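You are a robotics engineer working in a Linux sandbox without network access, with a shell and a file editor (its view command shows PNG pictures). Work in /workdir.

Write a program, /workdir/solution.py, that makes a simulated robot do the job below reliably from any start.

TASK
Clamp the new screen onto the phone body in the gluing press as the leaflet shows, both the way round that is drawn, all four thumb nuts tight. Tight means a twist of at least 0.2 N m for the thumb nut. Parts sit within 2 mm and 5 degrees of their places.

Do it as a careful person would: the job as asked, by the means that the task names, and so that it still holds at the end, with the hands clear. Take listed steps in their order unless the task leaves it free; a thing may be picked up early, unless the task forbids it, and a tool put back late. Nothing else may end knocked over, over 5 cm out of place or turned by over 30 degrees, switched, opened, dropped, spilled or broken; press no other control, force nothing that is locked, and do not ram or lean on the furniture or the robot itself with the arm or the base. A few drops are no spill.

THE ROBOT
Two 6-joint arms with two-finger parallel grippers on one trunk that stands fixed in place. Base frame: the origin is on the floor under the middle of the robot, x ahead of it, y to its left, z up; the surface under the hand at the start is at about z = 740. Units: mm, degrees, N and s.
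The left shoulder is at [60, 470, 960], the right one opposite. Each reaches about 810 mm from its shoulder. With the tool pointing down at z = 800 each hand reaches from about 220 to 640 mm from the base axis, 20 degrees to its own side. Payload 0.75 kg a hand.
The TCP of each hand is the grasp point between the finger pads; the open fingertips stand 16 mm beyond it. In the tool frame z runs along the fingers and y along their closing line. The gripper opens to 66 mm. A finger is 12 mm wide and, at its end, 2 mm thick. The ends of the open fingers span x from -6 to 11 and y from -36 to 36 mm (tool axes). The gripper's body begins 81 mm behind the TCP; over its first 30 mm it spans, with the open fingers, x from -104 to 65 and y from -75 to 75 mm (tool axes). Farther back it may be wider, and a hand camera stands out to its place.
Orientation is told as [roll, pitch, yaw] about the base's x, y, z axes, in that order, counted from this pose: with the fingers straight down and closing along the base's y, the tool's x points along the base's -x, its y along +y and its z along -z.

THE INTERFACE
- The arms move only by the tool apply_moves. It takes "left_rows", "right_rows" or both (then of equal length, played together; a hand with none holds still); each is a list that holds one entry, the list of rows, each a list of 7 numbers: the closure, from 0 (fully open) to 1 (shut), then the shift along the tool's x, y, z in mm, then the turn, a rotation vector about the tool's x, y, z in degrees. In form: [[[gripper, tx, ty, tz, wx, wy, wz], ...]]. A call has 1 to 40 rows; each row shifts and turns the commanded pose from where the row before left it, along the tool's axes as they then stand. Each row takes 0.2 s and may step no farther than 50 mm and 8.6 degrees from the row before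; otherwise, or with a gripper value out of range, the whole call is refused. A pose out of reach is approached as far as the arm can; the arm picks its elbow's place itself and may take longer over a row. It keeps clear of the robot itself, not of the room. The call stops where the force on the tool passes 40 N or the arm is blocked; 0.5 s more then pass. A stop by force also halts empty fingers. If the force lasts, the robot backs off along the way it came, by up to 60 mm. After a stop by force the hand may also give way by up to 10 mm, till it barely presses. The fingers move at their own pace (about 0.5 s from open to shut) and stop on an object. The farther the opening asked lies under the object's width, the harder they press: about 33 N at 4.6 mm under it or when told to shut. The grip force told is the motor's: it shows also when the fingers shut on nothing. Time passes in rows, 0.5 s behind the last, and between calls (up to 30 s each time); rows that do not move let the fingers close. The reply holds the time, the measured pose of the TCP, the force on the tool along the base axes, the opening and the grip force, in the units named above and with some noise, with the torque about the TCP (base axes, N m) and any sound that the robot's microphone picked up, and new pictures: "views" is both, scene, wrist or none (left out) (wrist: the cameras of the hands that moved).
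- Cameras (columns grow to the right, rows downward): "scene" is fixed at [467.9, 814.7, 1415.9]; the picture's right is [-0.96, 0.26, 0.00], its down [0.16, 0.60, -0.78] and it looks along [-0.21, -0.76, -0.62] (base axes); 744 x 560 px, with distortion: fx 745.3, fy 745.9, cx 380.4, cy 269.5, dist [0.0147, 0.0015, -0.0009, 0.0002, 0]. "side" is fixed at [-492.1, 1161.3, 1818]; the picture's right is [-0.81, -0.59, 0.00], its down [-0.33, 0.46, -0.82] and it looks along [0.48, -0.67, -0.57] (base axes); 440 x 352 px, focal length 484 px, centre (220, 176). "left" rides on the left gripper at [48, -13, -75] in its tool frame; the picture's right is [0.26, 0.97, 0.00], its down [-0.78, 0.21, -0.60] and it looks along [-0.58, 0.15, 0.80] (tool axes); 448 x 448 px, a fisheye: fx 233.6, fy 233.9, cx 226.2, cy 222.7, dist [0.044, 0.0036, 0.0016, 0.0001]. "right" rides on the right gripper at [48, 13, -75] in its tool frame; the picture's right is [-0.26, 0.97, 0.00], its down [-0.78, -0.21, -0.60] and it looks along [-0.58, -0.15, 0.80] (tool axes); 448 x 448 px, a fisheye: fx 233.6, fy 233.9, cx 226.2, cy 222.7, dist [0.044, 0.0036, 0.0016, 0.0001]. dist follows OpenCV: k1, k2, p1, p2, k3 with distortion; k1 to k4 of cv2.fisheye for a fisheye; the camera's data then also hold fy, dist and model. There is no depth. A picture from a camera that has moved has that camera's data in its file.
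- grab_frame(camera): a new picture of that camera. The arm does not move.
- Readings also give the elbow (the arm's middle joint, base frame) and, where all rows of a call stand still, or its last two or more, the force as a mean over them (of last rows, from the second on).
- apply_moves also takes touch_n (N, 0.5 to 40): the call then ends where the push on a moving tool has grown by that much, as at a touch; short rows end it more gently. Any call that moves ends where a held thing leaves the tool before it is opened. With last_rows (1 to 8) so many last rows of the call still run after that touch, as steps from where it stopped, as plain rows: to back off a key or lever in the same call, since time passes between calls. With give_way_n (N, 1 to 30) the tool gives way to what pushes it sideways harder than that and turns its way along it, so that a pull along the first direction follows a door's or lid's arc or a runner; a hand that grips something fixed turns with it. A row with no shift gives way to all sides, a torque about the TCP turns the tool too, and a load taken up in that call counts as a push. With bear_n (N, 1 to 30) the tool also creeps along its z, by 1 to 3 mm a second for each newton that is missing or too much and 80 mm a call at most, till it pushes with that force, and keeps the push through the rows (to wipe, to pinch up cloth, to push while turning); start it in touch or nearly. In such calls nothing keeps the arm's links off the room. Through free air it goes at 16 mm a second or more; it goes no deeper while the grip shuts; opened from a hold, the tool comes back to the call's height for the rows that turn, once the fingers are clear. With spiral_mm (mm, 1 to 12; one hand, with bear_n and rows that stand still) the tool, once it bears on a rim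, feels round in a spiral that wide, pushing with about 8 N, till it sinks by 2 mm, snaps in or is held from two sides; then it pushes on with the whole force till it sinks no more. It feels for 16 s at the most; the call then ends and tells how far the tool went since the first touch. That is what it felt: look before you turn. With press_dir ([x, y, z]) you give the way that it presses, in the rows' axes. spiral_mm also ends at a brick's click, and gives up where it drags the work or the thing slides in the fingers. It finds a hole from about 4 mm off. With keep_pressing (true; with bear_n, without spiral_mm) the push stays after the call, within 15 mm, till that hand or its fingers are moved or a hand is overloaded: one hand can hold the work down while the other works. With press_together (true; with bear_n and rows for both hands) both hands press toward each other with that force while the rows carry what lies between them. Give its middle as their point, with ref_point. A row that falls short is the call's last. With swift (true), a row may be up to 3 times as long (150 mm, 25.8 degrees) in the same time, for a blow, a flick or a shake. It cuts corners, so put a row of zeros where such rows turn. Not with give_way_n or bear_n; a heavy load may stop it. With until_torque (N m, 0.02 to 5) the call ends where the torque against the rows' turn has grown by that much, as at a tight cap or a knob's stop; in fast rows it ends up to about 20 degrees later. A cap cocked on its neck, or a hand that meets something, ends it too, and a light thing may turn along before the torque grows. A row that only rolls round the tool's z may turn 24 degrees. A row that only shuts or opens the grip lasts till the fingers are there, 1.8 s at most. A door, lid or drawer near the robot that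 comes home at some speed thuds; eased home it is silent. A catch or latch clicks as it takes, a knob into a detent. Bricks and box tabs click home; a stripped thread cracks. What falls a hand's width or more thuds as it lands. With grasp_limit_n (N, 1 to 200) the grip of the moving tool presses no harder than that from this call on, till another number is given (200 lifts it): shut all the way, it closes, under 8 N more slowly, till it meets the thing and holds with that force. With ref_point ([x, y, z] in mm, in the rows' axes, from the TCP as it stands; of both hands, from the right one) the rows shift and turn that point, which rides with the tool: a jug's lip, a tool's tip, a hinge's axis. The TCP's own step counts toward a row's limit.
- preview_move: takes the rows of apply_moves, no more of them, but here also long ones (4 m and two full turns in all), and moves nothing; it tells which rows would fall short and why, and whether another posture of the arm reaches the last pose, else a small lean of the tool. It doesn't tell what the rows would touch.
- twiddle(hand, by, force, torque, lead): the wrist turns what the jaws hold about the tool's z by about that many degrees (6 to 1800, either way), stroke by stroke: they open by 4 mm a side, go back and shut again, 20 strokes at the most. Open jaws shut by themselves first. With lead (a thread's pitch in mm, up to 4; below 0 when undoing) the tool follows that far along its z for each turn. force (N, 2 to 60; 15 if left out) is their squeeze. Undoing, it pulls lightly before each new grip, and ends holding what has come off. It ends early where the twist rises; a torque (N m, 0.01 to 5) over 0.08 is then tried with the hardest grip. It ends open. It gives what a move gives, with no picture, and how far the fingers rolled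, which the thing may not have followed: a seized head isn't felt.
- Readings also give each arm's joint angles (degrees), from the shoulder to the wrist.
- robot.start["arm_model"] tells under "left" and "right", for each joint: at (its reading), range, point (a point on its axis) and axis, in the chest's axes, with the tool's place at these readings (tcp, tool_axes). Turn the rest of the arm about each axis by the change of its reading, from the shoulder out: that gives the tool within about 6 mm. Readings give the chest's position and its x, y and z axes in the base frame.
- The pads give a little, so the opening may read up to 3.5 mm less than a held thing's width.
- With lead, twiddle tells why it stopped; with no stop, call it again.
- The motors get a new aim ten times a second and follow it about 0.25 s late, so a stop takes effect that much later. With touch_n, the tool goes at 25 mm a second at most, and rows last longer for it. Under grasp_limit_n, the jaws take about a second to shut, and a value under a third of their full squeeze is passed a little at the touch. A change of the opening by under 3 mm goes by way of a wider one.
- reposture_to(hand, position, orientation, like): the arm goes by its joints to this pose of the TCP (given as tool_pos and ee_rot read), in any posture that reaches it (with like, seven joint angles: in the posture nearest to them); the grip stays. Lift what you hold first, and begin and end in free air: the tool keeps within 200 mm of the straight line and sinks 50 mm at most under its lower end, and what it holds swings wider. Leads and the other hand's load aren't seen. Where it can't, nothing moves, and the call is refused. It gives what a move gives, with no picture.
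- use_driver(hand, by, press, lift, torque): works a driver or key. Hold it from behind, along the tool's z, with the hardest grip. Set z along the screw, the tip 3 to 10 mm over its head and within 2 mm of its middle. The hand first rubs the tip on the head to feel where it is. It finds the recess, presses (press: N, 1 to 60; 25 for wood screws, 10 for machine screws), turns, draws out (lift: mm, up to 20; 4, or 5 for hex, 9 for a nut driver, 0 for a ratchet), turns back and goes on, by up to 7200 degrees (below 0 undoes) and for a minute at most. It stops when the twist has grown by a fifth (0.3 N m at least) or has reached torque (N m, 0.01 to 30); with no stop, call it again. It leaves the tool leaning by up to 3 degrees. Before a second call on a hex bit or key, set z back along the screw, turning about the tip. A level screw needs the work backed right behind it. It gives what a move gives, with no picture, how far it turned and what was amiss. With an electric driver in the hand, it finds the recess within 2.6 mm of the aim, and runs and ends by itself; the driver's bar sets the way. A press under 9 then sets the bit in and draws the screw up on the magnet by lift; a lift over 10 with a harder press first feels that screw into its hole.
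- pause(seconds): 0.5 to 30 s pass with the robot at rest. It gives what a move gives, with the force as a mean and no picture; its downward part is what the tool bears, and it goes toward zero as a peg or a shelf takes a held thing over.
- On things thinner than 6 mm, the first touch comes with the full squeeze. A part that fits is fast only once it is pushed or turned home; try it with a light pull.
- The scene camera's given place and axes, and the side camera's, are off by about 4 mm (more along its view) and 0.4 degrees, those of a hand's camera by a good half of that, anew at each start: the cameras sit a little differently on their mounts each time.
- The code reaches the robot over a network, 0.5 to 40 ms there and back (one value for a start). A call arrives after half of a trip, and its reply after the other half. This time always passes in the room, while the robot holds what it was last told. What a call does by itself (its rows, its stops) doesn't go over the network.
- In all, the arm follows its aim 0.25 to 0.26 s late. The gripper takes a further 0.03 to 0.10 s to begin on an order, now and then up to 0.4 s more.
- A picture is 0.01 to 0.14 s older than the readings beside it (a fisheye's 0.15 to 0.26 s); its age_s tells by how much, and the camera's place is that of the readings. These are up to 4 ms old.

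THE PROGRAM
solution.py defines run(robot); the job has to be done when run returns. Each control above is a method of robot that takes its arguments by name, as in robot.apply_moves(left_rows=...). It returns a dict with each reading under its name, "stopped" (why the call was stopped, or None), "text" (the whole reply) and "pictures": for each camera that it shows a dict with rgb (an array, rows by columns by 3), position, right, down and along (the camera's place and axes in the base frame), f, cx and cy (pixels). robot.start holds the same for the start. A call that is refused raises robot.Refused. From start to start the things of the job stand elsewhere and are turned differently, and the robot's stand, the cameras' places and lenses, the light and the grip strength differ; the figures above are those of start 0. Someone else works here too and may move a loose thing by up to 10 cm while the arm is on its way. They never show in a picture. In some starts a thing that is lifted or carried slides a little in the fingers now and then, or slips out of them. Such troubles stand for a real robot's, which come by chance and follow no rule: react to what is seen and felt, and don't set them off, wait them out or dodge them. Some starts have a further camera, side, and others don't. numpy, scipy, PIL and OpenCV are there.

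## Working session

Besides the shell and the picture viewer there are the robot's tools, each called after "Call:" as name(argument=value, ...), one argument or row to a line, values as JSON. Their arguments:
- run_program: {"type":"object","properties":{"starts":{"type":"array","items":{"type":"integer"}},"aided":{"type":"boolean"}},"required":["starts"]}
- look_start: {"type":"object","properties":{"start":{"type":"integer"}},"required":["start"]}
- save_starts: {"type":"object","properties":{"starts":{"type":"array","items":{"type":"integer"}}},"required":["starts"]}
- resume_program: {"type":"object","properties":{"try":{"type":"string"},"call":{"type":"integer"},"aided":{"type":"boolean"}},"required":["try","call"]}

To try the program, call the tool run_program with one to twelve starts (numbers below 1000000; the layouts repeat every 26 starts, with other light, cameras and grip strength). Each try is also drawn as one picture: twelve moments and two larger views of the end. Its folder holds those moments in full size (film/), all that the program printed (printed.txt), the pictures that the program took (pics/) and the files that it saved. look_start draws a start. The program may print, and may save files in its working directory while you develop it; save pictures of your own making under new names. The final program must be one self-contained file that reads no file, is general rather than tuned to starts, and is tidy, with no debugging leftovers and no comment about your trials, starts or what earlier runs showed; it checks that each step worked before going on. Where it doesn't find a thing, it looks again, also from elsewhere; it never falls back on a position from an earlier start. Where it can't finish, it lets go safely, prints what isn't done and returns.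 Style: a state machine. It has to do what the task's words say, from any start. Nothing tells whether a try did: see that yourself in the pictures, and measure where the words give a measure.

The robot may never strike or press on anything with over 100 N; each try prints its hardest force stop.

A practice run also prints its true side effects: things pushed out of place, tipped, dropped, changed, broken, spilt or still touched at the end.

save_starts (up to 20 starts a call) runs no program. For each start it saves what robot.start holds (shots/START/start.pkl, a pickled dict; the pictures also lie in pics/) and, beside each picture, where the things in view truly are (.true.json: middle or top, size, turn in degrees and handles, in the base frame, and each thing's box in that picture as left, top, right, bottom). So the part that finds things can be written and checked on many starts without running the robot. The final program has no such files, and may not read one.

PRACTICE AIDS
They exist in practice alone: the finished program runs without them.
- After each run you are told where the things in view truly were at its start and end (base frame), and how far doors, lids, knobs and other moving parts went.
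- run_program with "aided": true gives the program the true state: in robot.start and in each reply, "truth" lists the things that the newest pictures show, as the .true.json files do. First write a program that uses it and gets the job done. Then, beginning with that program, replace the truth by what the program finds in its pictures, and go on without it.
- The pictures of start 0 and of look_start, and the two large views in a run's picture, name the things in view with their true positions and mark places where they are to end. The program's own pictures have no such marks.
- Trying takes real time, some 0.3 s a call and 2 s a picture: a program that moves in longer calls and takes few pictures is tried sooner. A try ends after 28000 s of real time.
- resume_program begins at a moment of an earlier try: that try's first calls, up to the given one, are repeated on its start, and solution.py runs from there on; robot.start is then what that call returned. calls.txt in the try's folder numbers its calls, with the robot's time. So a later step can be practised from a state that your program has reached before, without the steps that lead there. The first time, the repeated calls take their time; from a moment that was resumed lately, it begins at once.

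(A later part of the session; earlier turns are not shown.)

```bash
cd /workdir && cat src/c_shapes.py src/d_world.py src/e_kinds.py
```

```text
# ---------------------------------------------------------------- what the things look like

def stations(a, b, gap):
    a, b = np.asarray(a, float), np.asarray(b, float)
    n = max(1, round(np.linalg.norm(b - a) / gap))
    return a + (b - a) * ((np.arange(n) + 0.5) / n)[:, None]


def drawn(corners, gap, step):
    """The edges of a level figure whose corners run anticlockwise."""
    corners = np.asarray(corners, float)
    return Edges.join([Edges.of(stations(a, b, gap), unit(b - a), np.cross(unit(b - a), UP), step)
                       for a, b in zip(corners, np.roll(corners, -1, 0))])


def oblong(length, width, z, radius=0.0, centre=(0, 0)):
    """The corners of a level rectangle, rounded by radius."""
    arc = np.linspace(0, np.pi / 2, 4) if radius else np.zeros(1)
    return np.array([(centre[0] + sx * (length / 2 - radius) + radius * np.cos(a + k * np.pi / 2),
                      centre[1] + sy * (width / 2 - radius) + radius * np.sin(a + k * np.pi / 2), z)
                     for k, (sx, sy) in enumerate(((1, 1), (-1, 1), (-1, -1), (1, -1))) for a in arc])


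def prism(corners, height):
    return np.vstack([corners, corners + height * UP])


class Shape:
    """A thing made of convex pieces, with marks on its top faces; its origin is on its underside."""

    def __init__(self, pieces, gap, step, marks=()):
        self.pieces = [np.asarray(piece, float) for piece in pieces]
        self.marks = list(marks)
        self.planes, edges, faces, owner = [], [], [], []
        for k, piece in enumerate(self.pieces):
            hull = ConvexHull(piece)
            self.planes.append(np.unique(hull.equations.round(5), axis=0))
            for i, neighbours in enumerate(hull.neighbors):
                for corner, j in enumerate(neighbours):
                    n1, n2 = hull.equations[i, :3], hull.equations[j, :3]
                    if i < j and n1 @ n2 < 0.999:
                        a, b = piece[np.delete(hull.simplices[i], corner)]
                        points = stations(a, b, gap)
                        edges.append(Edges.of(points, unit(b - a), unit(n1 + n2), step))
                        faces += [(n1, n2)] * len(points)
                        owner += [k] * len(points)
        self.edges, self.faces, self.owner = Edges.join(edges), np.array(faces), np.array(owner)

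    def __call__(self, eye):
        """The outline and the marks as seen from eye."""
        facing = (self.faces * (eye - self.edges.point)[:, None]).sum(2) > 0
        rim = facing[:, 0] != facing[:, 1]
        edges, owner = self.edges[rim], self.owner[rim]
        sight = unit(eye - edges.point)
        beside = edges.point + 0.5 * unit(edges.outward - sight * (sight * edges.outward).sum(1)[:, None])
        clear = np.ones(len(owner), bool)
        for k, planes in enumerate(self.planes if len(self.planes) > 1 else ()):
            rate, height = sight @ planes[:, :3].T + 1e-9, beside @ planes[:, :3].T + planes[:, 3]
            enter = np.where(rate < 0, -height / rate, -np.inf).max(1)
            leave = np.where(rate > 0, -height / rate, np.inf).min(1)
            clear &= (enter > leave) | (owner == k)
        return Edges.join([edges[clear]] + [mark[unit(eye - mark.point)[:, 2] > 0.3] for mark in self.marks])


def finger_edges(opening):
    """The fingers' outline where it stands against the room, in the tool's frame."""
    lines = (((-2.55, 0.34, 13.0), (-25.05, 6.52, -50.0), 2.5, (-1, -1, 0)),
             ((7.0, 0.05, 16.7), (-2.0, -0.05, 16.15), 1.1, (0, -1, 1)),
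             ((15.67, 18.14, -20.0), (9.18, 4.67, 12.0), 1.7, (1, 1, 1)))
    parts = []
    for s in (1, -1):
        for a, b, gap, outward in lines:
            a, b = (np.add(v, (0, opening / 2, 0)) * (1, s, 1) for v in (a, b))
            parts.append(Edges.of(stations(a, b, gap), unit(b - a), np.multiply(outward, (1, s, 1)), (0.4, 0, 0)))
    return Edges.join(parts)


# ---------------------------------------------------------------- where things are

class World:
    """A Kalman filter over each arm's errors, the press's pose, and the pose of the one thing in question.

    An arm's error is an offset in each joint, and a small wander of the tool that fades as the arm moves.
    """
    OFFSETS = np.array([0.7, 0.7, 0.7, 2.2, 2.2, 2.2]) * DEG
    WANDER = spread(0.8, 0.8, 0.8, 0.35, 0.35, 0.35)
    SLOT = {"left": slice(0, 12), "right": slice(12, 24), "press": slice(24, 30), "thing": slice(30, 36)}

    def __init__(self):
        self.mount = {side: nominal_mount(side) for side in HANDS}
        self.error = {side: np.zeros(12) for side in HANDS}
        self.last = {side: None for side in HANDS}
        self.pose = {"press": np.eye(4), "thing": np.eye(4)}
        self.cov = np.zeros((36, 36))
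        for side in HANDS:
            k = self.SLOT[side].start
            self.cov[k:k + 6, k:k + 6] = np.diag(self.OFFSETS ** 2)
            self.cov[k + 6:k + 12, k + 6:k + 12] = self.WANDER

    def true(self, side, read):
        """Where the tool is when the motors read this pose."""
        return forward(side, joints(side, read) + self.error[side][:6])[0] @ motion(self.error[side][6:])

    def reading(self, side, T):
        """The joint angles that the motors read when the tool is at T."""
        return joints(side, T @ inv(motion(self.error[side][6:]))) - self.error[side][:6]

    def camera(self, view):
        return self.true(view.side, view.read) @ self.mount[view.side]

    def calibrate(self, view):
        """Find how the camera sits on its mount from the fingers' outline."""
        edges = finger_edges(view.opening)
        fit = view.fit(lambda eye: edges, inv(nominal_mount(view.side)), spread(2, 2, 2.5, 0.15, 0.15, 0.15),
                       reaches=(12, 8, 5, 3, 2, 2))
        if fit.share > 0.6:
            self.mount[view.side] = inv(fit.X)
        return fit.share > 0.6

    def travel(self, side, read):
        """Let the tool's wander fade over the way that the arm has gone."""
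        if self.last[side] is not None:
            step = motion_of(inv(self.last[side]) @ read)
            keep = np.exp(-np.linalg.norm(step[:3]) / 500 - np.linalg.norm(step[3:]) / 1.5 - 0.01)
            k = slice(self.SLOT[side].start + 6, self.SLOT[side].stop)
            self.error[side][6:] *= keep
            self.cov[k] *= keep
            self.cov[:, k] *= keep
            self.cov[k, k] += (1 - keep ** 2) * self.WANDER
        self.last[side] = read

    def suppose(self, slot, T, cov):
        k = self.SLOT[slot]
        self.pose[slot] = T
        self.cov[k] = self.cov[:, k] = 0
        self.cov[k, k] = cov

    def respin(self, slot, angle):
        """Turn the frame of a round thing about its own axis."""
        k, A = self.SLOT[slot], adjoint(pose(rz(-angle)))
        self.pose[slot] = self.pose[slot] @ pose(rz(angle))
        self.cov[k] = A @ self.cov[k]
        self.cov[:, k] = self.cov[:, k] @ A.T

    def doubt(self, slot, cov):
        self.cov[self.SLOT[slot], self.SLOT[slot]] += cov

    def expect(self, view, slot):
        """A thing's pose in the camera's frame, its covariance, and its derivative by the state."""
        side = view.side
        tool = self.true(side, view.read)
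        back = -adjoint(inv(self.pose[slot]) @ tool)
        H = np.zeros((6, 36))
        H[:, self.SLOT[side]] = np.hstack([back @ forward(side, joints(side, view.read))[1], back])
        H[:, self.SLOT[slot]] = np.eye(6)
        X = inv(tool @ self.mount[side]) @ self.pose[slot]
        return X, H @ self.cov @ H.T + spread(0.1, 0.1, 0.15, 0.04, 0.04, 0.04), H

    def absorb(self, view, slot, fit):
        X0, S, H = self.expect(view, slot)
        Si = np.linalg.inv(S)
        gain = self.cov @ H.T @ Si
        change = gain @ motion_of(inv(X0) @ fit.X)
        self.cov = self.cov - gain @ (S - np.linalg.inv(fit.info + Si)) @ gain.T
        self.cov = (self.cov + self.cov.T) / 2
        for side in HANDS:
            self.error[side] = self.error[side] + change[self.SLOT[side]]
        for name in self.pose:
            self.pose[name] = self.pose[name] @ motion(change[self.SLOT[name]])


# ---------------------------------------------------------------- the things of the job

@dataclass(eq=False)
class Kind:
    """A kind of thing: its looks, the coloured patch that gives it away, and how it is gripped."""
    name: str
    shapes: tuple
    tint: str
    area: tuple             # the patch's least and greatest area
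    period: float           # the turn after which the thing looks the same; 0 if it is round
    rest: float             # the likeliest height of its underside
    gate: float = 0.0       # the height in the press at which it meets what guides it
    grips: tuple = ()       # x, y, the tool's yaw in degrees and the width, in the thing's frame
    band: tuple = (0, 0)    # the heights on the thing between which the fingertips hold it
    entry: float = 3.5      # how far it sinks past the gate before it is surely guided
    pieces: list = None
    patch: list = None

    def __post_init__(self):
        self.pieces = self.pieces or [piece for shape in self.shapes for piece in shape.pieces]
        self.patch = self.patch or self.pieces
        self.corners = np.vstack(self.pieces)
        self.mark = np.vstack(self.patch).mean(0)
        self.radius = np.hypot(*self.corners[:, :2].T).max()
        self.small = self.radius < 30

    def __call__(self, eye):
        return Edges.join([shape(eye) for shape in self.shapes])

    def alike(self):
        """The turns that leave the thing as it was."""
        return [pose(rz(a)) for a in np.arange(0, 2 * np.pi - 0.01, self.period or 15 * DEG)]


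def arrow(tip, foot, half, z):
    return np.array([(tip, 0, z), (foot, -half, z), (foot, half, z)], float)


def across(width):
    return (0, 0, 0, width), (0, 0, 180, width)


def all_round(width):
    return tuple((0, 0, yaw, width) for yaw in range(0, 360, 15))


QUARTERS = ((1, 1), (-1, 1), (-1, -1), (1, -1))
STUDS = [(92.0 * sx, 34.3 * sy) for sx, sy in QUARTERS]
BASE_TOP, PIN_TOP, BLOCK_TOP, STUD_TOP = 14.0, 22.5, 30.8, 54.7
POSTS = [prism(ring(r, BASE_TOP, 8, stud), top - BASE_TOP) for stud in STUDS for r, top in ((6.5, 34), (4, STUD_TOP))]
BASE_ARROW, SCREEN_ARROW = arrow(-106.6, -84, 13.25, BASE_TOP), arrow(-46.7, -30.1, 10.05, 3)
BASE_EDGES = Edges.join([drawn(oblong(220, 110, BASE_TOP), 2.5, (0, 0.6, 0)), drawn(BASE_ARROW, 1.5, (0, 0.15, 0))])
LEG = np.array([(x, y, z) for x, z in ((0, 0), (13.1, 0), (13.1, 16.8), (1.7, 16.8), (0, 14.6)) for y in (-16, 13.1)])
BOARD = oblong(31.9, 46.9, 8, centre=(-41.3, 0))
HANDLE = prism(oblong(68, 15, 8), 23.5)

PRESS = Kind(
    "press", (lambda eye: BASE_EDGES,), "orange", (60, 520), 2 * np.pi, TABLE,
    pieces=[prism(oblong(220, 110, 0), BASE_TOP)] + POSTS, patch=[BASE_ARROW])
BLOCK = Kind(
    "corner block", (Shape([LEG, LEG[:, [1, 0, 2]]], 1.2, (0.5, 0, 0),
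                           [drawn(ring(2.7, 16.8, 12, hole), 2, (0.6, 0, 0)) for hole in ((8, -8), (-8, 8))]),),
    "black", (330, 1700), 2 * np.pi, 744, PIN_TOP, band=(4, 16.8),
    grips=tuple((x, y, yaw + flip, width) for flip in (0, 180) for x, y, yaw, width in (
        (6.55, -1.45, 0, 29.1), (-1.45, 6.55, 90, 29.1), (6.55, -10, 90, 13.1), (-10, 6.55, 0, 13.1))))
PAD = Kind(
    "silicone pad", (Shape([prism(oblong(126.4, 58.3, 0, 3.5), 5)], 2.5, (0, 0.1, -0.05)),),
    "red", (3000, 11000), np.pi, 751, BLOCK_TOP, across(58), (0.5, 5))
BODY = Kind(
    "phone body", (Shape([prism(oblong(126.8, 58.4, 0, 5), 8)], 2.5, (0, 0.12, -0.1),
                         [drawn(BOARD, 2.5, (0, -0.15, 0)), drawn(oblong(60.5, 45.1, 8, centre=(9.05, 0)), 2.5, (0.4, 0, 0)),
                          drawn(oblong(13.8, 46.9, 8, centre=(50.4, 0)), 2.5, (0.4, 0, 0))]),),
    "green", (500, 2000), 2 * np.pi, 751, BLOCK_TOP, across(58), (1.5, 8), patch=[BOARD])
SCREEN = Kind(
    "screen", (Shape([prism(oblong(126, 58.1, 0, 5.5), 3)], 2.5, (-0.2, 0, 0),
                     [drawn(oblong(98.9, 52.3, 3, centre=(0.8, 0)), 2.5, (0.15, 0, 0)),
                      drawn(SCREEN_ARROW, 1.5, (-0.2, 0.05, 0))]),),
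    "orange", (60, 350), 2 * np.pi, 751, BLOCK_TOP, across(58), (-0.7, 3), patch=[SCREEN_ARROW])
PLATE = Kind(
    "pressure plate", (Shape([prism(oblong(212, 94, 0), 8)], 3, (0.3, -1.0, 0),
                             [drawn(ring(4.6, 8, 10, stud), 3, (-0.3, 1.0, 0)) for stud in STUDS]),
                       Shape([HANDLE], 2, (0.3, 0, 0))),
    "black", (750, 4500), np.pi, 741, STUD_TOP, across(15), (13, 31.5), patch=[HANDLE])
WASHER = Kind(
    "washer", (Shape([prism(ring(10, 0), 3.8)], 2, (-0.3, 0, 0), [drawn(ring(4.4, 3.8, 16), 2, (0.3, 0, 0))]),),
    "white", (150, 520), 0, 749, STUD_TOP, all_round(20), (-1, 3.8))
NUT = Kind(
    "thumb nut", (Shape([prism(ring(13.25, 6), 8.2), prism(ring(7.3, 0, 16), 6)], 1.7, (0, 0.1, -0.1),
                        [drawn(ring(4.3, 14.2, 16), 2, (0.3, 0, 0))]),),
    "brass", (280, 1100), 0, 743, STUD_TOP, all_round(26.5), (3.5, 14.2))
PARTS = (BLOCK, PAD, BODY, SCREEN, PLATE, WASHER, NUT)


@dataclass(eq=False)
class Thing:
    """A loose part in the room's frame, or a part's place in the press's frame."""
    kind: Kind
    pose: np.ndarray
    merit: float = 0.0


# The leaflet's steps, each with its places in the press, whose arrow points along -x.
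STEPS = (
    [Thing(BLOCK, pose(rz(k * np.pi / 2), (63.4 * sx, 29.4 * sy, BASE_TOP))) for k, (sx, sy) in enumerate(QUARTERS)],
    [Thing(PAD, pose(p=(0, 0, BASE_TOP)))],
    [Thing(BODY, pose(p=(0, 0, 19)))],
    [Thing(SCREEN, pose(p=(0, 0, 27)))],
    [Thing(PAD, pose(p=(0, 0, 30)))],
    [Thing(PLATE, pose(p=(0, 0, 35)))],
    [Thing(WASHER, pose(p=(*stud, 43))) for stud in STUDS],
    [Thing(NUT, pose(p=(*stud, 47))) for stud in STUDS],
)
```

```bash
cd /workdir && cat src/f_find.py src/g_arm.py src/h_plan.py
```

```text
# ---------------------------------------------------------------- what is on the table

# Colours as lightness in per cent of the table's, and as the two tints less the table's.
TINTS = {
    "black": lambda L, a, b: L < 55,
    "brass": lambda L, a, b: (b > 34) & (a < -16) & (a > -75),
    "white": lambda L, a, b: (L > 108) & (np.abs(b + 2) < 13) & (a < -8) & (a > -28),
    "red": lambda L, a, b: (a < -60) & (b < 35),
    "orange": lambda L, a, b: (a < -55) & (b > 38),
    "green": lambda L, a, b: (a > 26) & (b > 12),
    "floor": lambda L, a, b: (L > 58) & (L < 112) & (a > -13) & (a < 8) & (b > -18) & (b < 7),
}
CELL, CORNER, CELLS = 2.0, np.array([100.0, -700.0]), (700, 450)
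LEAFLET_SLOPE, WALL_DEPTH = np.tan(55 * DEG), 170.0


def cells(points):
    """The column and row of each point in a map of the table."""
    return np.clip(np.round((points[..., :2] - CORNER) / CELL), 0, (CELLS[1] - 1, CELLS[0] - 1)).astype(np.int32)


@dataclass
class Find:
    """A thing seen in a picture: the guess that the fit began from, and how its colour fills and surrounds it."""
    thing: Thing
    guess: np.ndarray
    doubt: np.ndarray
    fit: Fit
    inside: float
    around: float


class Bench:
    """The loose parts, the parts that are in the press, and the leaflets that stand behind them."""

    def __init__(self, world):
        self.world = world
        self.loose, self.placed = [], []
        self.table_colour, self.calibrated = {}, {}
        self.paper, self.floor = np.zeros(CELLS, np.uint8), np.zeros(CELLS, np.uint8)

    @property
    def press(self):
        return self.world.pose["press"]

    def see(self, view):
        """Ready a picture for use: leave out the fingers, and measure its colours against the table's."""
        side = view.side
        if not self.calibrated.get(side) and view.opening > WIDE - 3:
            self.calibrated[side] = self.world.calibrate(view)
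        view = view.without(inv(self.world.mount[side]), fingers(view.opening))
        if side not in self.table_colour:
            ground, usable, _ = self.ground(view, TABLE)
            colour = view.colour[usable & (np.abs(ground[..., 0] - 430) < 180)]
            green = (colour[:, 0] > 30) & (np.abs(colour[:, 1] - 18) < 12) & (np.abs(colour[:, 2] - 9) < 14)
            self.table_colour[side] = np.median(colour[green], axis=0)
        L, a, b = self.table_colour[side]
        view.tints = 100 * view.colour[..., 0] / L, view.colour[..., 1] - a, view.colour[..., 2] - b
        return view

    def ground(self, view, z):
        """Where each pixel's ray meets this height, whether it does so steeply enough, and the area it covers."""
        camera = self.world.camera(view)
        rays = view.rays() @ camera[:3, :3].T
        steep, height = np.maximum(-rays[..., 2], 0.05), camera[2, 3] - z
        return (camera[:3, 3] + rays * (height / steep)[..., None], (view.free > 0) & (steep > 0.4),
                (height / view.lens["f"]) ** 2 / steep ** 3)

    def chart(self, view):
        """Enter leaflets and bare table in the map; gives the view without the leaflets."""
        ground, usable, area = self.ground(view, TABLE)
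        spots = cells(ground)
        count, label = cv2.connectedComponents(grown((TINTS["white"](*view.tints) & usable).astype(np.uint8), 1))
        paper = np.zeros(CELLS, np.uint8)
        for k in np.flatnonzero(np.bincount(label.ravel(), (area * usable).ravel(), count)[1:] > 7000) + 1:
            sheet = (label == k) & usable
            if np.median(ground[sheet][:, 0]) > 520:
                cv2.fillConvexPoly(paper, cv2.convexHull(spots[sheet]), 1)
        view = copy.copy(view)
        view.free = view.free & (1 - paper[spots[..., 1], spots[..., 0]])
        bare = spots[grown((TINTS["floor"](*view.tints) & usable).astype(np.uint8) & view.free, -1) > 0]
        self.floor[bare[:, 1], bare[:, 0]] = 1
        self.paper |= paper
        return view

    def backdrop(self):
        """The heights of the leaflets, and of the wall in the gap between them."""
        rows = np.flatnonzero(self.paper.any(1))
        if len(rows) < 20:
            return np.full(CELLS, TABLE - 5, np.float32)
        front = self.paper[rows].argmax(1)
        lines = [(np.percentile(front - k * rows, 15), k) for k in np.arange(-0.2, 0.2, 0.01)]
        start, k = max(lines, key=lambda line: (np.abs(front - line[0] - line[1] * rows - 1) < 3).sum())
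        row, column = np.indices(CELLS)
        depth = CELL * (column - start - k * row)
        lane = np.clip(np.round(row + k * depth / CELL), 0, CELLS[0] - 1).astype(int)
        bare = self.floor.copy()
        for thing in self.loose:
            cv2.circle(bare, cells(thing.pose[:3, 3]).tolist(), 11, 1, -1)
        near = (depth > 16) & (depth < 50)
        gap = (np.bincount(lane[near], bare[near], CELLS[0]) > 4).astype(np.uint8)[:, None]
        gap = grown(grown(grown(gap, 8), -24), 16)[lane, 0] & (depth < WALL_DEPTH)
        return np.where((depth > 0) & (gap == 0), TABLE + depth * LEAFLET_SLOPE, TABLE - 5).astype(np.float32)

    def heights(self, but=None):
        """A map of how high everything stands, with small margins."""
        heights = grown(self.backdrop(), 3)
        standing = ([(PRESS, self.press)] + [(t.kind, self.press @ t.pose) for t in self.placed if t is not but]
                    + [(t.kind, t.pose) for t in self.loose if t is not but])
        pieces = [carry(T, piece) for kind, T in standing for piece in kind.pieces]
        things = np.zeros(CELLS, np.float32)
        for piece in sorted(pieces, key=lambda piece: piece[:, 2].max()):
            cv2.fillConvexPoly(things, cv2.convexHull(cells(piece)), float(piece[:, 2].max()))
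        return np.maximum(heights, things)

    @staticmethod
    def patch_match(view, kind, X):
        """How well the kind's colour fills its patch at this pose, and how far it runs on round the patch."""
        tinted, patch = TINTS[kind.tint](*view.tints), view.outline(X, kind.patch)
        inside, around = grown(patch, -1) & view.free, (grown(patch, 5) - grown(patch, 2)) & view.free
        return (tinted[inside > 0].mean(), tinted[around > 0].mean()) if inside.any() and around.any() else (0.0, 0.0)

    def examine(self, view, kind, mark, reach, rest):
        """A find of a thing whose patch lies within reach of this point of the room, and the patch's match."""
        back = inv(self.world.camera(view))
        about = lambda R, point: pose(R, point - R @ kind.mark)
        gap = max(3, 300 / kind.radius) * DEG
        turns = np.arange(0, kind.period or gap, gap)
        X = view.search(kind, [back @ about(rz(a), mark) for a in turns], lattice(reach, 2.5))
        T = inv(back) @ X
        mark, R = carry(T, kind.mark), T[:3, :3]
        ray = (mark - inv(back)[:3, 3]) / (mark[2] - inv(back)[2, 3])
        level = [back @ about(R @ rz(a * gap), mark + ray * dz) for a in ((-0.7, 0, 0.7) if kind.period else (0,))
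                 for dz in ((-5, 0, 5) if kind.small else (-14, -7, 0, 7, 14))]
        T, doubt, fit = self.weigh(view, kind, view.search(kind, level, lattice(3, 1.5)), rest, 0.7)
        if kind.small and fit.share < (0.9 if np.linalg.norm(X[:3, 3]) < 220 else 0.65 * (kind is NUT)):
            leans = (43, 25) if kind is NUT else (15,)
            askew = [back @ about(turn(lean * DEG * ring(1, 0, 12)[k]) @ R, mark) for k in range(12) for lean in leans]
            other = self.weigh(view, kind, view.search(kind, askew, lattice(3, 1.5)), rest, 10)
            if other[2].share > fit.share + 0.12 and lean_of(inv(back) @ other[2].X) > 7 * DEG:
                T, doubt, fit = other
        inside, around = self.patch_match(view, kind, fit.X)
        trace(view, "find", kind, fit, inside - around)  # DEV
        merit = fit.share + inside - around - np.linalg.norm(fit.X[:3, 3]) / 1000
        return Find(Thing(kind, inv(back) @ fit.X, merit), T, doubt, fit, inside, around)

    def weigh(self, view, kind, X, rest, lean):
        """Fit a thing from this start, knowing only about how high it rests and how far it may lean."""
        T = self.world.camera(view) @ X
        T[2, 3] = rest
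        doubt = spread(15, 15, 0.2, 0.1, 0.1, 6) if kind is PRESS else spread(15, 15, 5, lean, lean, 6 if kind.period else 0.01)
        self.world.suppose("thing", T, doubt)
        X0, S, _ = self.world.expect(view, "thing")
        return T, doubt, view.fit(kind, X0, S, X, (4, 3, 2, 2))

    def find(self, view, kind):
        """The things of this kind that the view shows, the clearest first."""
        ground, usable, area = self.ground(view, kind.rest + kind.mark[2])
        count, label = cv2.connectedComponents((TINTS[kind.tint](*view.tints) & usable).astype(np.uint8))
        total, finds = np.bincount(label.ravel(), area.ravel(), count), []
        for k in np.flatnonzero((total[1:] > kind.area[0]) & (total[1:] < kind.area[1])) + 1:
            mark = np.average(ground[label == k], 0, area[label == k])
            if 180 < mark[0] < 800 and abs(mark[1]) < 600:
                find = self.examine(view, kind, mark, 18 if kind in (PAD, PLATE) else 5, kind.rest)
                match = find.inside - find.around
                if find.fit.count > 20 and find.fit.share > 0.55 and match > 0.5 and find.fit.share + match > 1.3:
                    finds.append(find)
        return sorted(finds, key=lambda find: -find.thing.merit)

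    def locate(self, view, thing):
        """A find of a listed thing from close by, or None."""
        kind = thing.kind
        find = self.examine(view, kind, carry(thing.pose, kind.mark), 23, max(thing.pose[2, 3], kind.rest))
        if find.fit.count > 30 and find.fit.share > 0.55 and find.fit.share + find.inside > 1.35:
            return find
        return next((find for find in self.find(view, kind) if apart(find.thing.pose, thing.pose) < 32), None)

    def adopt(self, view, slot, find):
        """Follow this find from now on."""
        self.world.suppose(slot, find.guess, find.doubt)
        self.world.absorb(view, slot, find.fit)

    def enter(self, thing):
        """List a loose part, unless it is listed from a better picture or lies in the press."""
        near = lambda T: apart(T, thing.pose) < 0.5 * thing.kind.radius + 22
        if any(t.kind is thing.kind and near(self.press @ t.pose) for t in self.placed):
            return
        same = [t for t in self.loose if t.kind is thing.kind and near(t.pose)]
        thing.pose[2, 3] = max(thing.pose[2, 3], thing.kind.rest - 2)
        if all(t.merit < thing.merit for t in same):
            self.loose = [t for t in self.loose if t not in same] + [thing]

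    def follow(self, view, slot, kind):
        """Look for a thing where it is expected, and take in what is seen."""
        X0, S, _ = self.world.expect(view, slot)
        reach = np.clip(3 * np.sqrt(S[0, 0] + S[1, 1]), 4, 18)
        swing = min(3 * np.sqrt(S[5, 5]), 8 * DEG) * (kind.period > 0)
        starts = [X0 @ pose(rz(a)) for a in np.linspace(-swing, swing, 1 + 2 * int(swing * kind.radius / 2))]
        X = view.search(kind, starts if len(starts) > 1 else [X0], lattice(reach, 1.5, (-reach / 3, 0, reach / 3)))
        fit = view.fit(kind, X0, S, X, (4, 3, 2, 2))
        trace(view, "follow", kind, fit, motion_of(inv(X0) @ fit.X))  # DEV
        if fit.share < 0.55 or fit.count < 20:
            return False
        self.world.absorb(view, slot, fit)
        return True


# ---------------------------------------------------------------- moving an arm

def way(side, start, goal, n):
    """Poses on the straight way, easing in and out; the wrist rolls within its range."""
    roll = joints(side, start)[5], joints(side, goal)[5]
    for k in range(1, n + 1):
        s = k / n
        s = 0.3 * s + 0.7 * s * s * (3 - 2 * s)
        T = pose(turn_onto(start[:3, 2], unit(start[:3, 2] * (1 - s) + goal[:3, 2] * s)) @ start[:3, :3],
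                 start[:3, 3] * (1 - s) + goal[:3, 3] * s)
        T = within_reach(side, T, REACH + 5)
        yield T @ pose(rz(roll[0] * (1 - s) + roll[1] * s - joints(side, T)[5]))


class Arm:
    """One arm.  Its joints sag and stick, so each command is led by what the joint has been seen to lag."""
    STICK = np.array([0.13, 0.68, 0.45, 0.14, 0.23, 0.13]) * DEG
    CAUTION = np.array([0.5, 0.0, 4.0, 0.3, 0.3, 0.05]) / DEG

    def __init__(self, robot, side, world):
        self.robot, self.side, self.world = robot, side, world
        self.sag = np.array([0.0, -0.9, -0.2, 0.0, -0.05, 0.0]) * DEG
        self.closure = 0.0
        self.take(robot.start)
        self.command, self.in_step = self.read, False

    @property
    def tool(self):
        return self.world.true(self.side, self.read)

    def take(self, reply):
        self.reply = reply
        self.read = read_pose(self.side, reply)
        self.opening = reply[self.side + "_opening"]
        self.world.travel(self.side, self.read)

    def get_in_step(self):
        """In free air, make the commanded pose known again."""
        if not self.in_step:
            rpy = Rotation.from_matrix(self.command[:3, :3] @ DOWN).as_euler("xyz", degrees=True)
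            self.take(self.robot.reposture_to(hand=self.side, position=self.command[:3, 3].tolist(),
                                              orientation=rpy.tolist(), like=self.reply[self.side + "_joint angles"]))
            self.in_step = True

    def send(self, poses, look=False, **options):
        """Command these poses in turn."""
        rows, last = [], self.command
        for T in poses:
            step = motion_of(inv(last) @ T)
            n = int(max(np.linalg.norm(step[:3]) / 48, np.linalg.norm(step[3:]) / (8.4 * DEG))) + 1
            for k in range(1, n + 1):
                here = last @ motion(step * k / n)
                move = motion_of(inv(rows[-1][0] if rows else last) @ here)
                rows.append((here, [self.closure, *move[:3].tolist(), *(move[3:] / DEG).tolist()]))
            last = T
        for first in range(0, len(rows), 40):
            batch = rows[first:first + 40]
            views = "wrist" if look and first + 40 >= len(rows) else "none"
            self.take(self.robot.apply_moves(**{self.side + "_rows": [[row for _, row in batch]]}, views=views, **options))
            self.command = batch[-1][0]
            if self.reply["stopped"]:
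                self.command, self.in_step = self.read, False
                raise Trouble(f"the {self.side} arm was stopped: {self.reply['stopped']}")

    def lag(self):
        return joints(self.side, self.command) - joints(self.side, self.read)

    def move(self, *goals, speed=220.0, look=False, free=True):
        """Go by these poses at no more than speed (mm/s); free tells that the way ends out of touch."""
        side = self.side
        start, q, lead = self.tool, joints(side, self.read), self.lag()
        first, anchor, heading, poses = q, q.copy(), np.zeros(6), []
        for goal in goals:
            swing = np.linalg.norm(turn_vector(start[:3, :3].T @ goal[:3, :3]))
            swing = max(swing, np.abs(joints(side, goal) - joints(side, start))[5])
            n = int(1.35 * max(np.linalg.norm(goal[:3, 3] - start[:3, 3]) / (0.2 * speed), swing / (8 * DEG))) + 1
            for T in way(side, start, goal, n):
                q = self.world.reading(side, T)
                moved = np.abs(q - anchor) > 0.15 * DEG
                heading[moved], anchor[moved] = np.sign(q - anchor)[moved], q[moved]
                lead = np.where(heading == 0, np.clip(lead, self.sag - self.STICK, self.sag + self.STICK),
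                                self.sag + heading * self.STICK)
                poses.append(forward(side, q + lead)[0])
            start = goal
        self.send(poses + poses[-1:] * look, look)
        if free and self.in_step:
            off = self.lag() - self.sag
            slid = (np.abs(q - first) > 1.5 * DEG) & (heading == np.sign(q - first))
            self.sag += 0.5 * (off - np.where(slid, heading * self.STICK, np.clip(off, -self.STICK, self.STICK)))

    def miss(self, goal, point):
        """The shift of a point of the tool and the turn (mm, degrees; the room's axes) that are left to the goal."""
        tool = self.tool
        return np.r_[carry(goal, point) - carry(tool, point), turn_vector(goal[:3, :3] @ tool[:3, :3].T) / DEG]

    def leverage(self, point):
        """How each joint shifts a point of the tool and turns the tool, in the units of miss."""
        R, J = self.tool[:3, :3], forward(self.side, joints(self.side, self.read))[1]
        return np.vstack([R @ (J[:3] + np.cross(J[3:].T, point).T), R @ J[3:] / DEG])

    def step_joints(self, step, look=False):
        """Turn the joints by these small angles; those with none keep their command."""
        q, old = joints(self.side, self.read), joints(self.side, self.command)
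        sliding = q + step + self.sag + np.sign(step) * (self.STICK - 0.05 * DEG)
        new = np.where(step > 0, np.maximum(old + 0.7 * step, sliding), np.minimum(old + 0.7 * step, sliding))
        new = np.where(step == 0, old, new)
        self.send([forward(self.side, (old + new) / 2)[0]] + [forward(self.side, new)[0]] * (1 + look), look)

    def aim(self, goal, point, across, lean=2.0, yaw=1.0, tries=6):
        """Correct till the shoulder alone, lowering the tool, would bring the point within these bounds of the goal."""
        bounds = np.array([across, across, 0.1, lean, lean, yaw])
        for attempt in range(tries + 1):
            J, miss = self.leverage(point), self.miss(goal, point)
            left = (miss - J[:, 1] * miss[2] / J[2, 1]) / bounds
            worst = max(np.hypot(*left[:2]), np.hypot(*left[3:5]), abs(left[5]))
            note("   aim", attempt, left * bounds, "height %.1f" % -miss[2])  # DEV
            if worst <= 1 or attempt == tries:
                return worst <= 1
            J = J / bounds[:, None]
            step = np.linalg.lstsq(np.vstack([J, np.diag(self.CAUTION)]), np.r_[miss / bounds, np.zeros(6)], rcond=None)[0]
            step[np.linalg.norm(J[[0, 1, 3, 4, 5]], axis=0) * np.abs(step) < 0.25] = 0
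            step[1] = 0
            self.step_joints(step)

    def lower(self, goal, point, slack=0.7, push=5.0):
        """Lower the point to the goal's height by the shoulder; tells whether it got there before being held up."""
        pushed = 0.0
        for _ in range(12):
            left, rate = -self.miss(goal, point)[2], -self.leverage(point)[2, 1]
            note("   lower: left %.1f pushed %.1f" % (left, pushed), self.miss(goal, point)[:2])  # DEV
            if left <= slack or pushed >= push:
                break
            self.step_joints(np.array([0, min(max(0.85 * left, 1.5), 4.0), 0, 0, 0, 0]) / rate)
            pushed = (self.lag() - self.sag - self.STICK)[1] * rate
        return -self.miss(goal, point)[2] <= slack

    def jaws(self, opening, look=False, **options):
        """Open or shut to this width."""
        self.closure = float(np.clip(1 - opening / WIDE, 0, 1))
        self.send([self.command] * (1 + look), look, **options)

    def view(self):
        """The hand camera's picture of the present moment."""
        if self.side not in self.reply["pictures"]:
            self.take({**self.reply, "pictures": self.robot.grab_frame(camera=self.side)["pictures"]})
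        return View(self.side, self.reply)


# ---------------------------------------------------------------- choosing grasps and ways

NEVER = 1000.0
LEANS = np.array([0, 7, -7, 14, -14, 21, -21, 27, -27, 33, -33, 39, -39, 45, -45]) * DEG


def slab(xs, ys, zs, gap=9):
    axes = [np.linspace(lo, hi, int((hi - lo) / gap) + 2) for lo, hi in (xs, ys)]
    return np.array(list(itertools.product(*axes, zs)))


def wireframe(pieces, gap):
    """Points along all the edges of convex pieces."""
    return np.vstack([Shape([piece], gap, 0).edges.point for piece in pieces] + list(pieces))


FINGER = np.vstack([wireframe(FINGER_PIECES[:1], 5), wireframe(FINGER_PIECES[1:], 12)])
PALM = np.vstack([slab((-22, 22), (-75, 75), (-78,)), slab((-104, 0), (-28, 28), (-81,)), slab((0, 68), (-32, 32), (-72,)),
                  slab((-125, 70), (-30, 30), (-125,), 30), slab((-30, 30), (-78, 78), (-120,), 25),
                  ring(55, -160, 12), ring(55, -200, 12)])


def hand_points(opening):
    return np.vstack([(FINGER + (0, opening / 2, 0)) * (1, s, 1) for s in (1, -1)] + [PALM])


def gape(width):
    """How far the fingers open round a thing of this width."""
    return min(width + 13, WIDE)


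def clearance(heights, poses, points):
    """For each pose, the least height of these points over the map."""
    p = points @ poses[:, :3, :3].transpose(0, 2, 1) + poses[:, None, :3, 3]
    spots = cells(p)
    return (p[..., 2] - heights[spots[..., 1], spots[..., 0]]).min(1)


@functools.lru_cache(None)
def grasps(kind):
    """The tool's pose in the thing's frame for each grip and lean, and the widths."""
    low, high = kind.band
    poses = []
    for (x, y, yaw, _), lean in itertools.product(kind.grips, LEANS):
        depth = ((high - low) / 2 - 5 * abs(np.sin(lean))) / np.cos(lean)
        R = rz(yaw * DEG) @ ry(lean) @ DOWN
        poses.append(pose(R, (x, y, (low + high) / 2) - R @ (TIP - (1.5 * (kind is NUT), 0, depth))))
    return np.array(poses), np.repeat([grip[3] for grip in kind.grips], len(LEANS))


class Planner:
    """Judges tool poses against the arms' reach and a map of heights."""

    def __init__(self, world, heights):
        self.world = world
        self.tight, self.roomy = grown(heights, 1), grown(heights, 4)

    def cost(self, side, poses, widths, floor):
        """What speaks against each of these tool poses: lean, wrist roll, stretch and lack of room."""
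        cost = np.full(len(poses), np.inf)
        q = joints(side, poses) - self.world.error[side][:6]
        far = stretch(side, poses)
        able = (far < REACH) & (np.abs(q[:, 3]) < 100 * DEG) & (np.abs(q[:, 5]) < 165 * DEG) & (np.abs(q[:, 4] - 70 * DEG) < 48 * DEG)
        for width in np.unique(widths[able]):
            k = np.flatnonzero(able & (widths == width))
            points = hand_points(gape(width))
            tight, roomy = (clearance(np.where(h > floor + 1, h, 0), poses[k], points) for h in (self.tight, self.roomy))
            cost[k] = np.where(tight < 1, np.inf, (lean_of(poses[k]) / (20 * DEG)) ** 2 + (q[k, 5] / (200 * DEG)) ** 2
                               + np.clip((far[k] - REACH + 12) / 12, 0, 1) ** 2 + 1.5 * np.clip(1 - roomy / 10, 0, 1))
        return cost

    def floor(self, kind, T):
        """The height of what a thing at T rests on."""
        low, (column, row) = carry(T, kind.corners)[:, 2].min(), cells(T[:3, 3])
        return self.tight[row, column] if low < self.tight[row, column] < low + 8 else low

    def takes(self, kind, T):
        """The cost of each grasp of a thing at T, for each arm."""
        poses, widths = grasps(kind)
        return np.array([self.cost(side, T @ poses, widths, self.floor(kind, T)) for side in HANDS])

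    def puts(self, kind, T):
        """The cost of each grasp for setting a thing down at T, turned as suits best."""
        if kind.period:
            return np.min([self.takes(kind, T @ A) for A in kind.alike()], axis=0)
        return np.tile(self.takes(kind, T).reshape(2, -1, len(LEANS)).min(1), len(kind.grips))

    def best_hold(self, side, kind, T, hold, width):
        """The tool pose that sets a held thing down at T, and its cost."""
        poses = np.array([T @ A @ inv(hold) for A in kind.alike()])
        cost = self.cost(side, poses, np.full(len(poses), width), self.floor(kind, T))
        return poses[cost.argmin()], cost.min()

    def route(self, side, start, goal, points):
        """Poses that lead up, across and down to the goal with these points of the tool in the clear."""
        for z in np.arange(min(start[2, 3], goal[2, 3]), 1000, 6):
            a, b = (within_reach(side, shifted(T, max(0, z - T[2, 3]) * UP), REACH + 3) for T in (start, goal))
            if clearance(self.roomy, np.array([a, *way(side, a, b, 24)]), points).min() > 12:
                break
        return [T for T, end in ((a, start), (b, goal)) if T[2, 3] > end[2, 3] + 1] + [goal]
```

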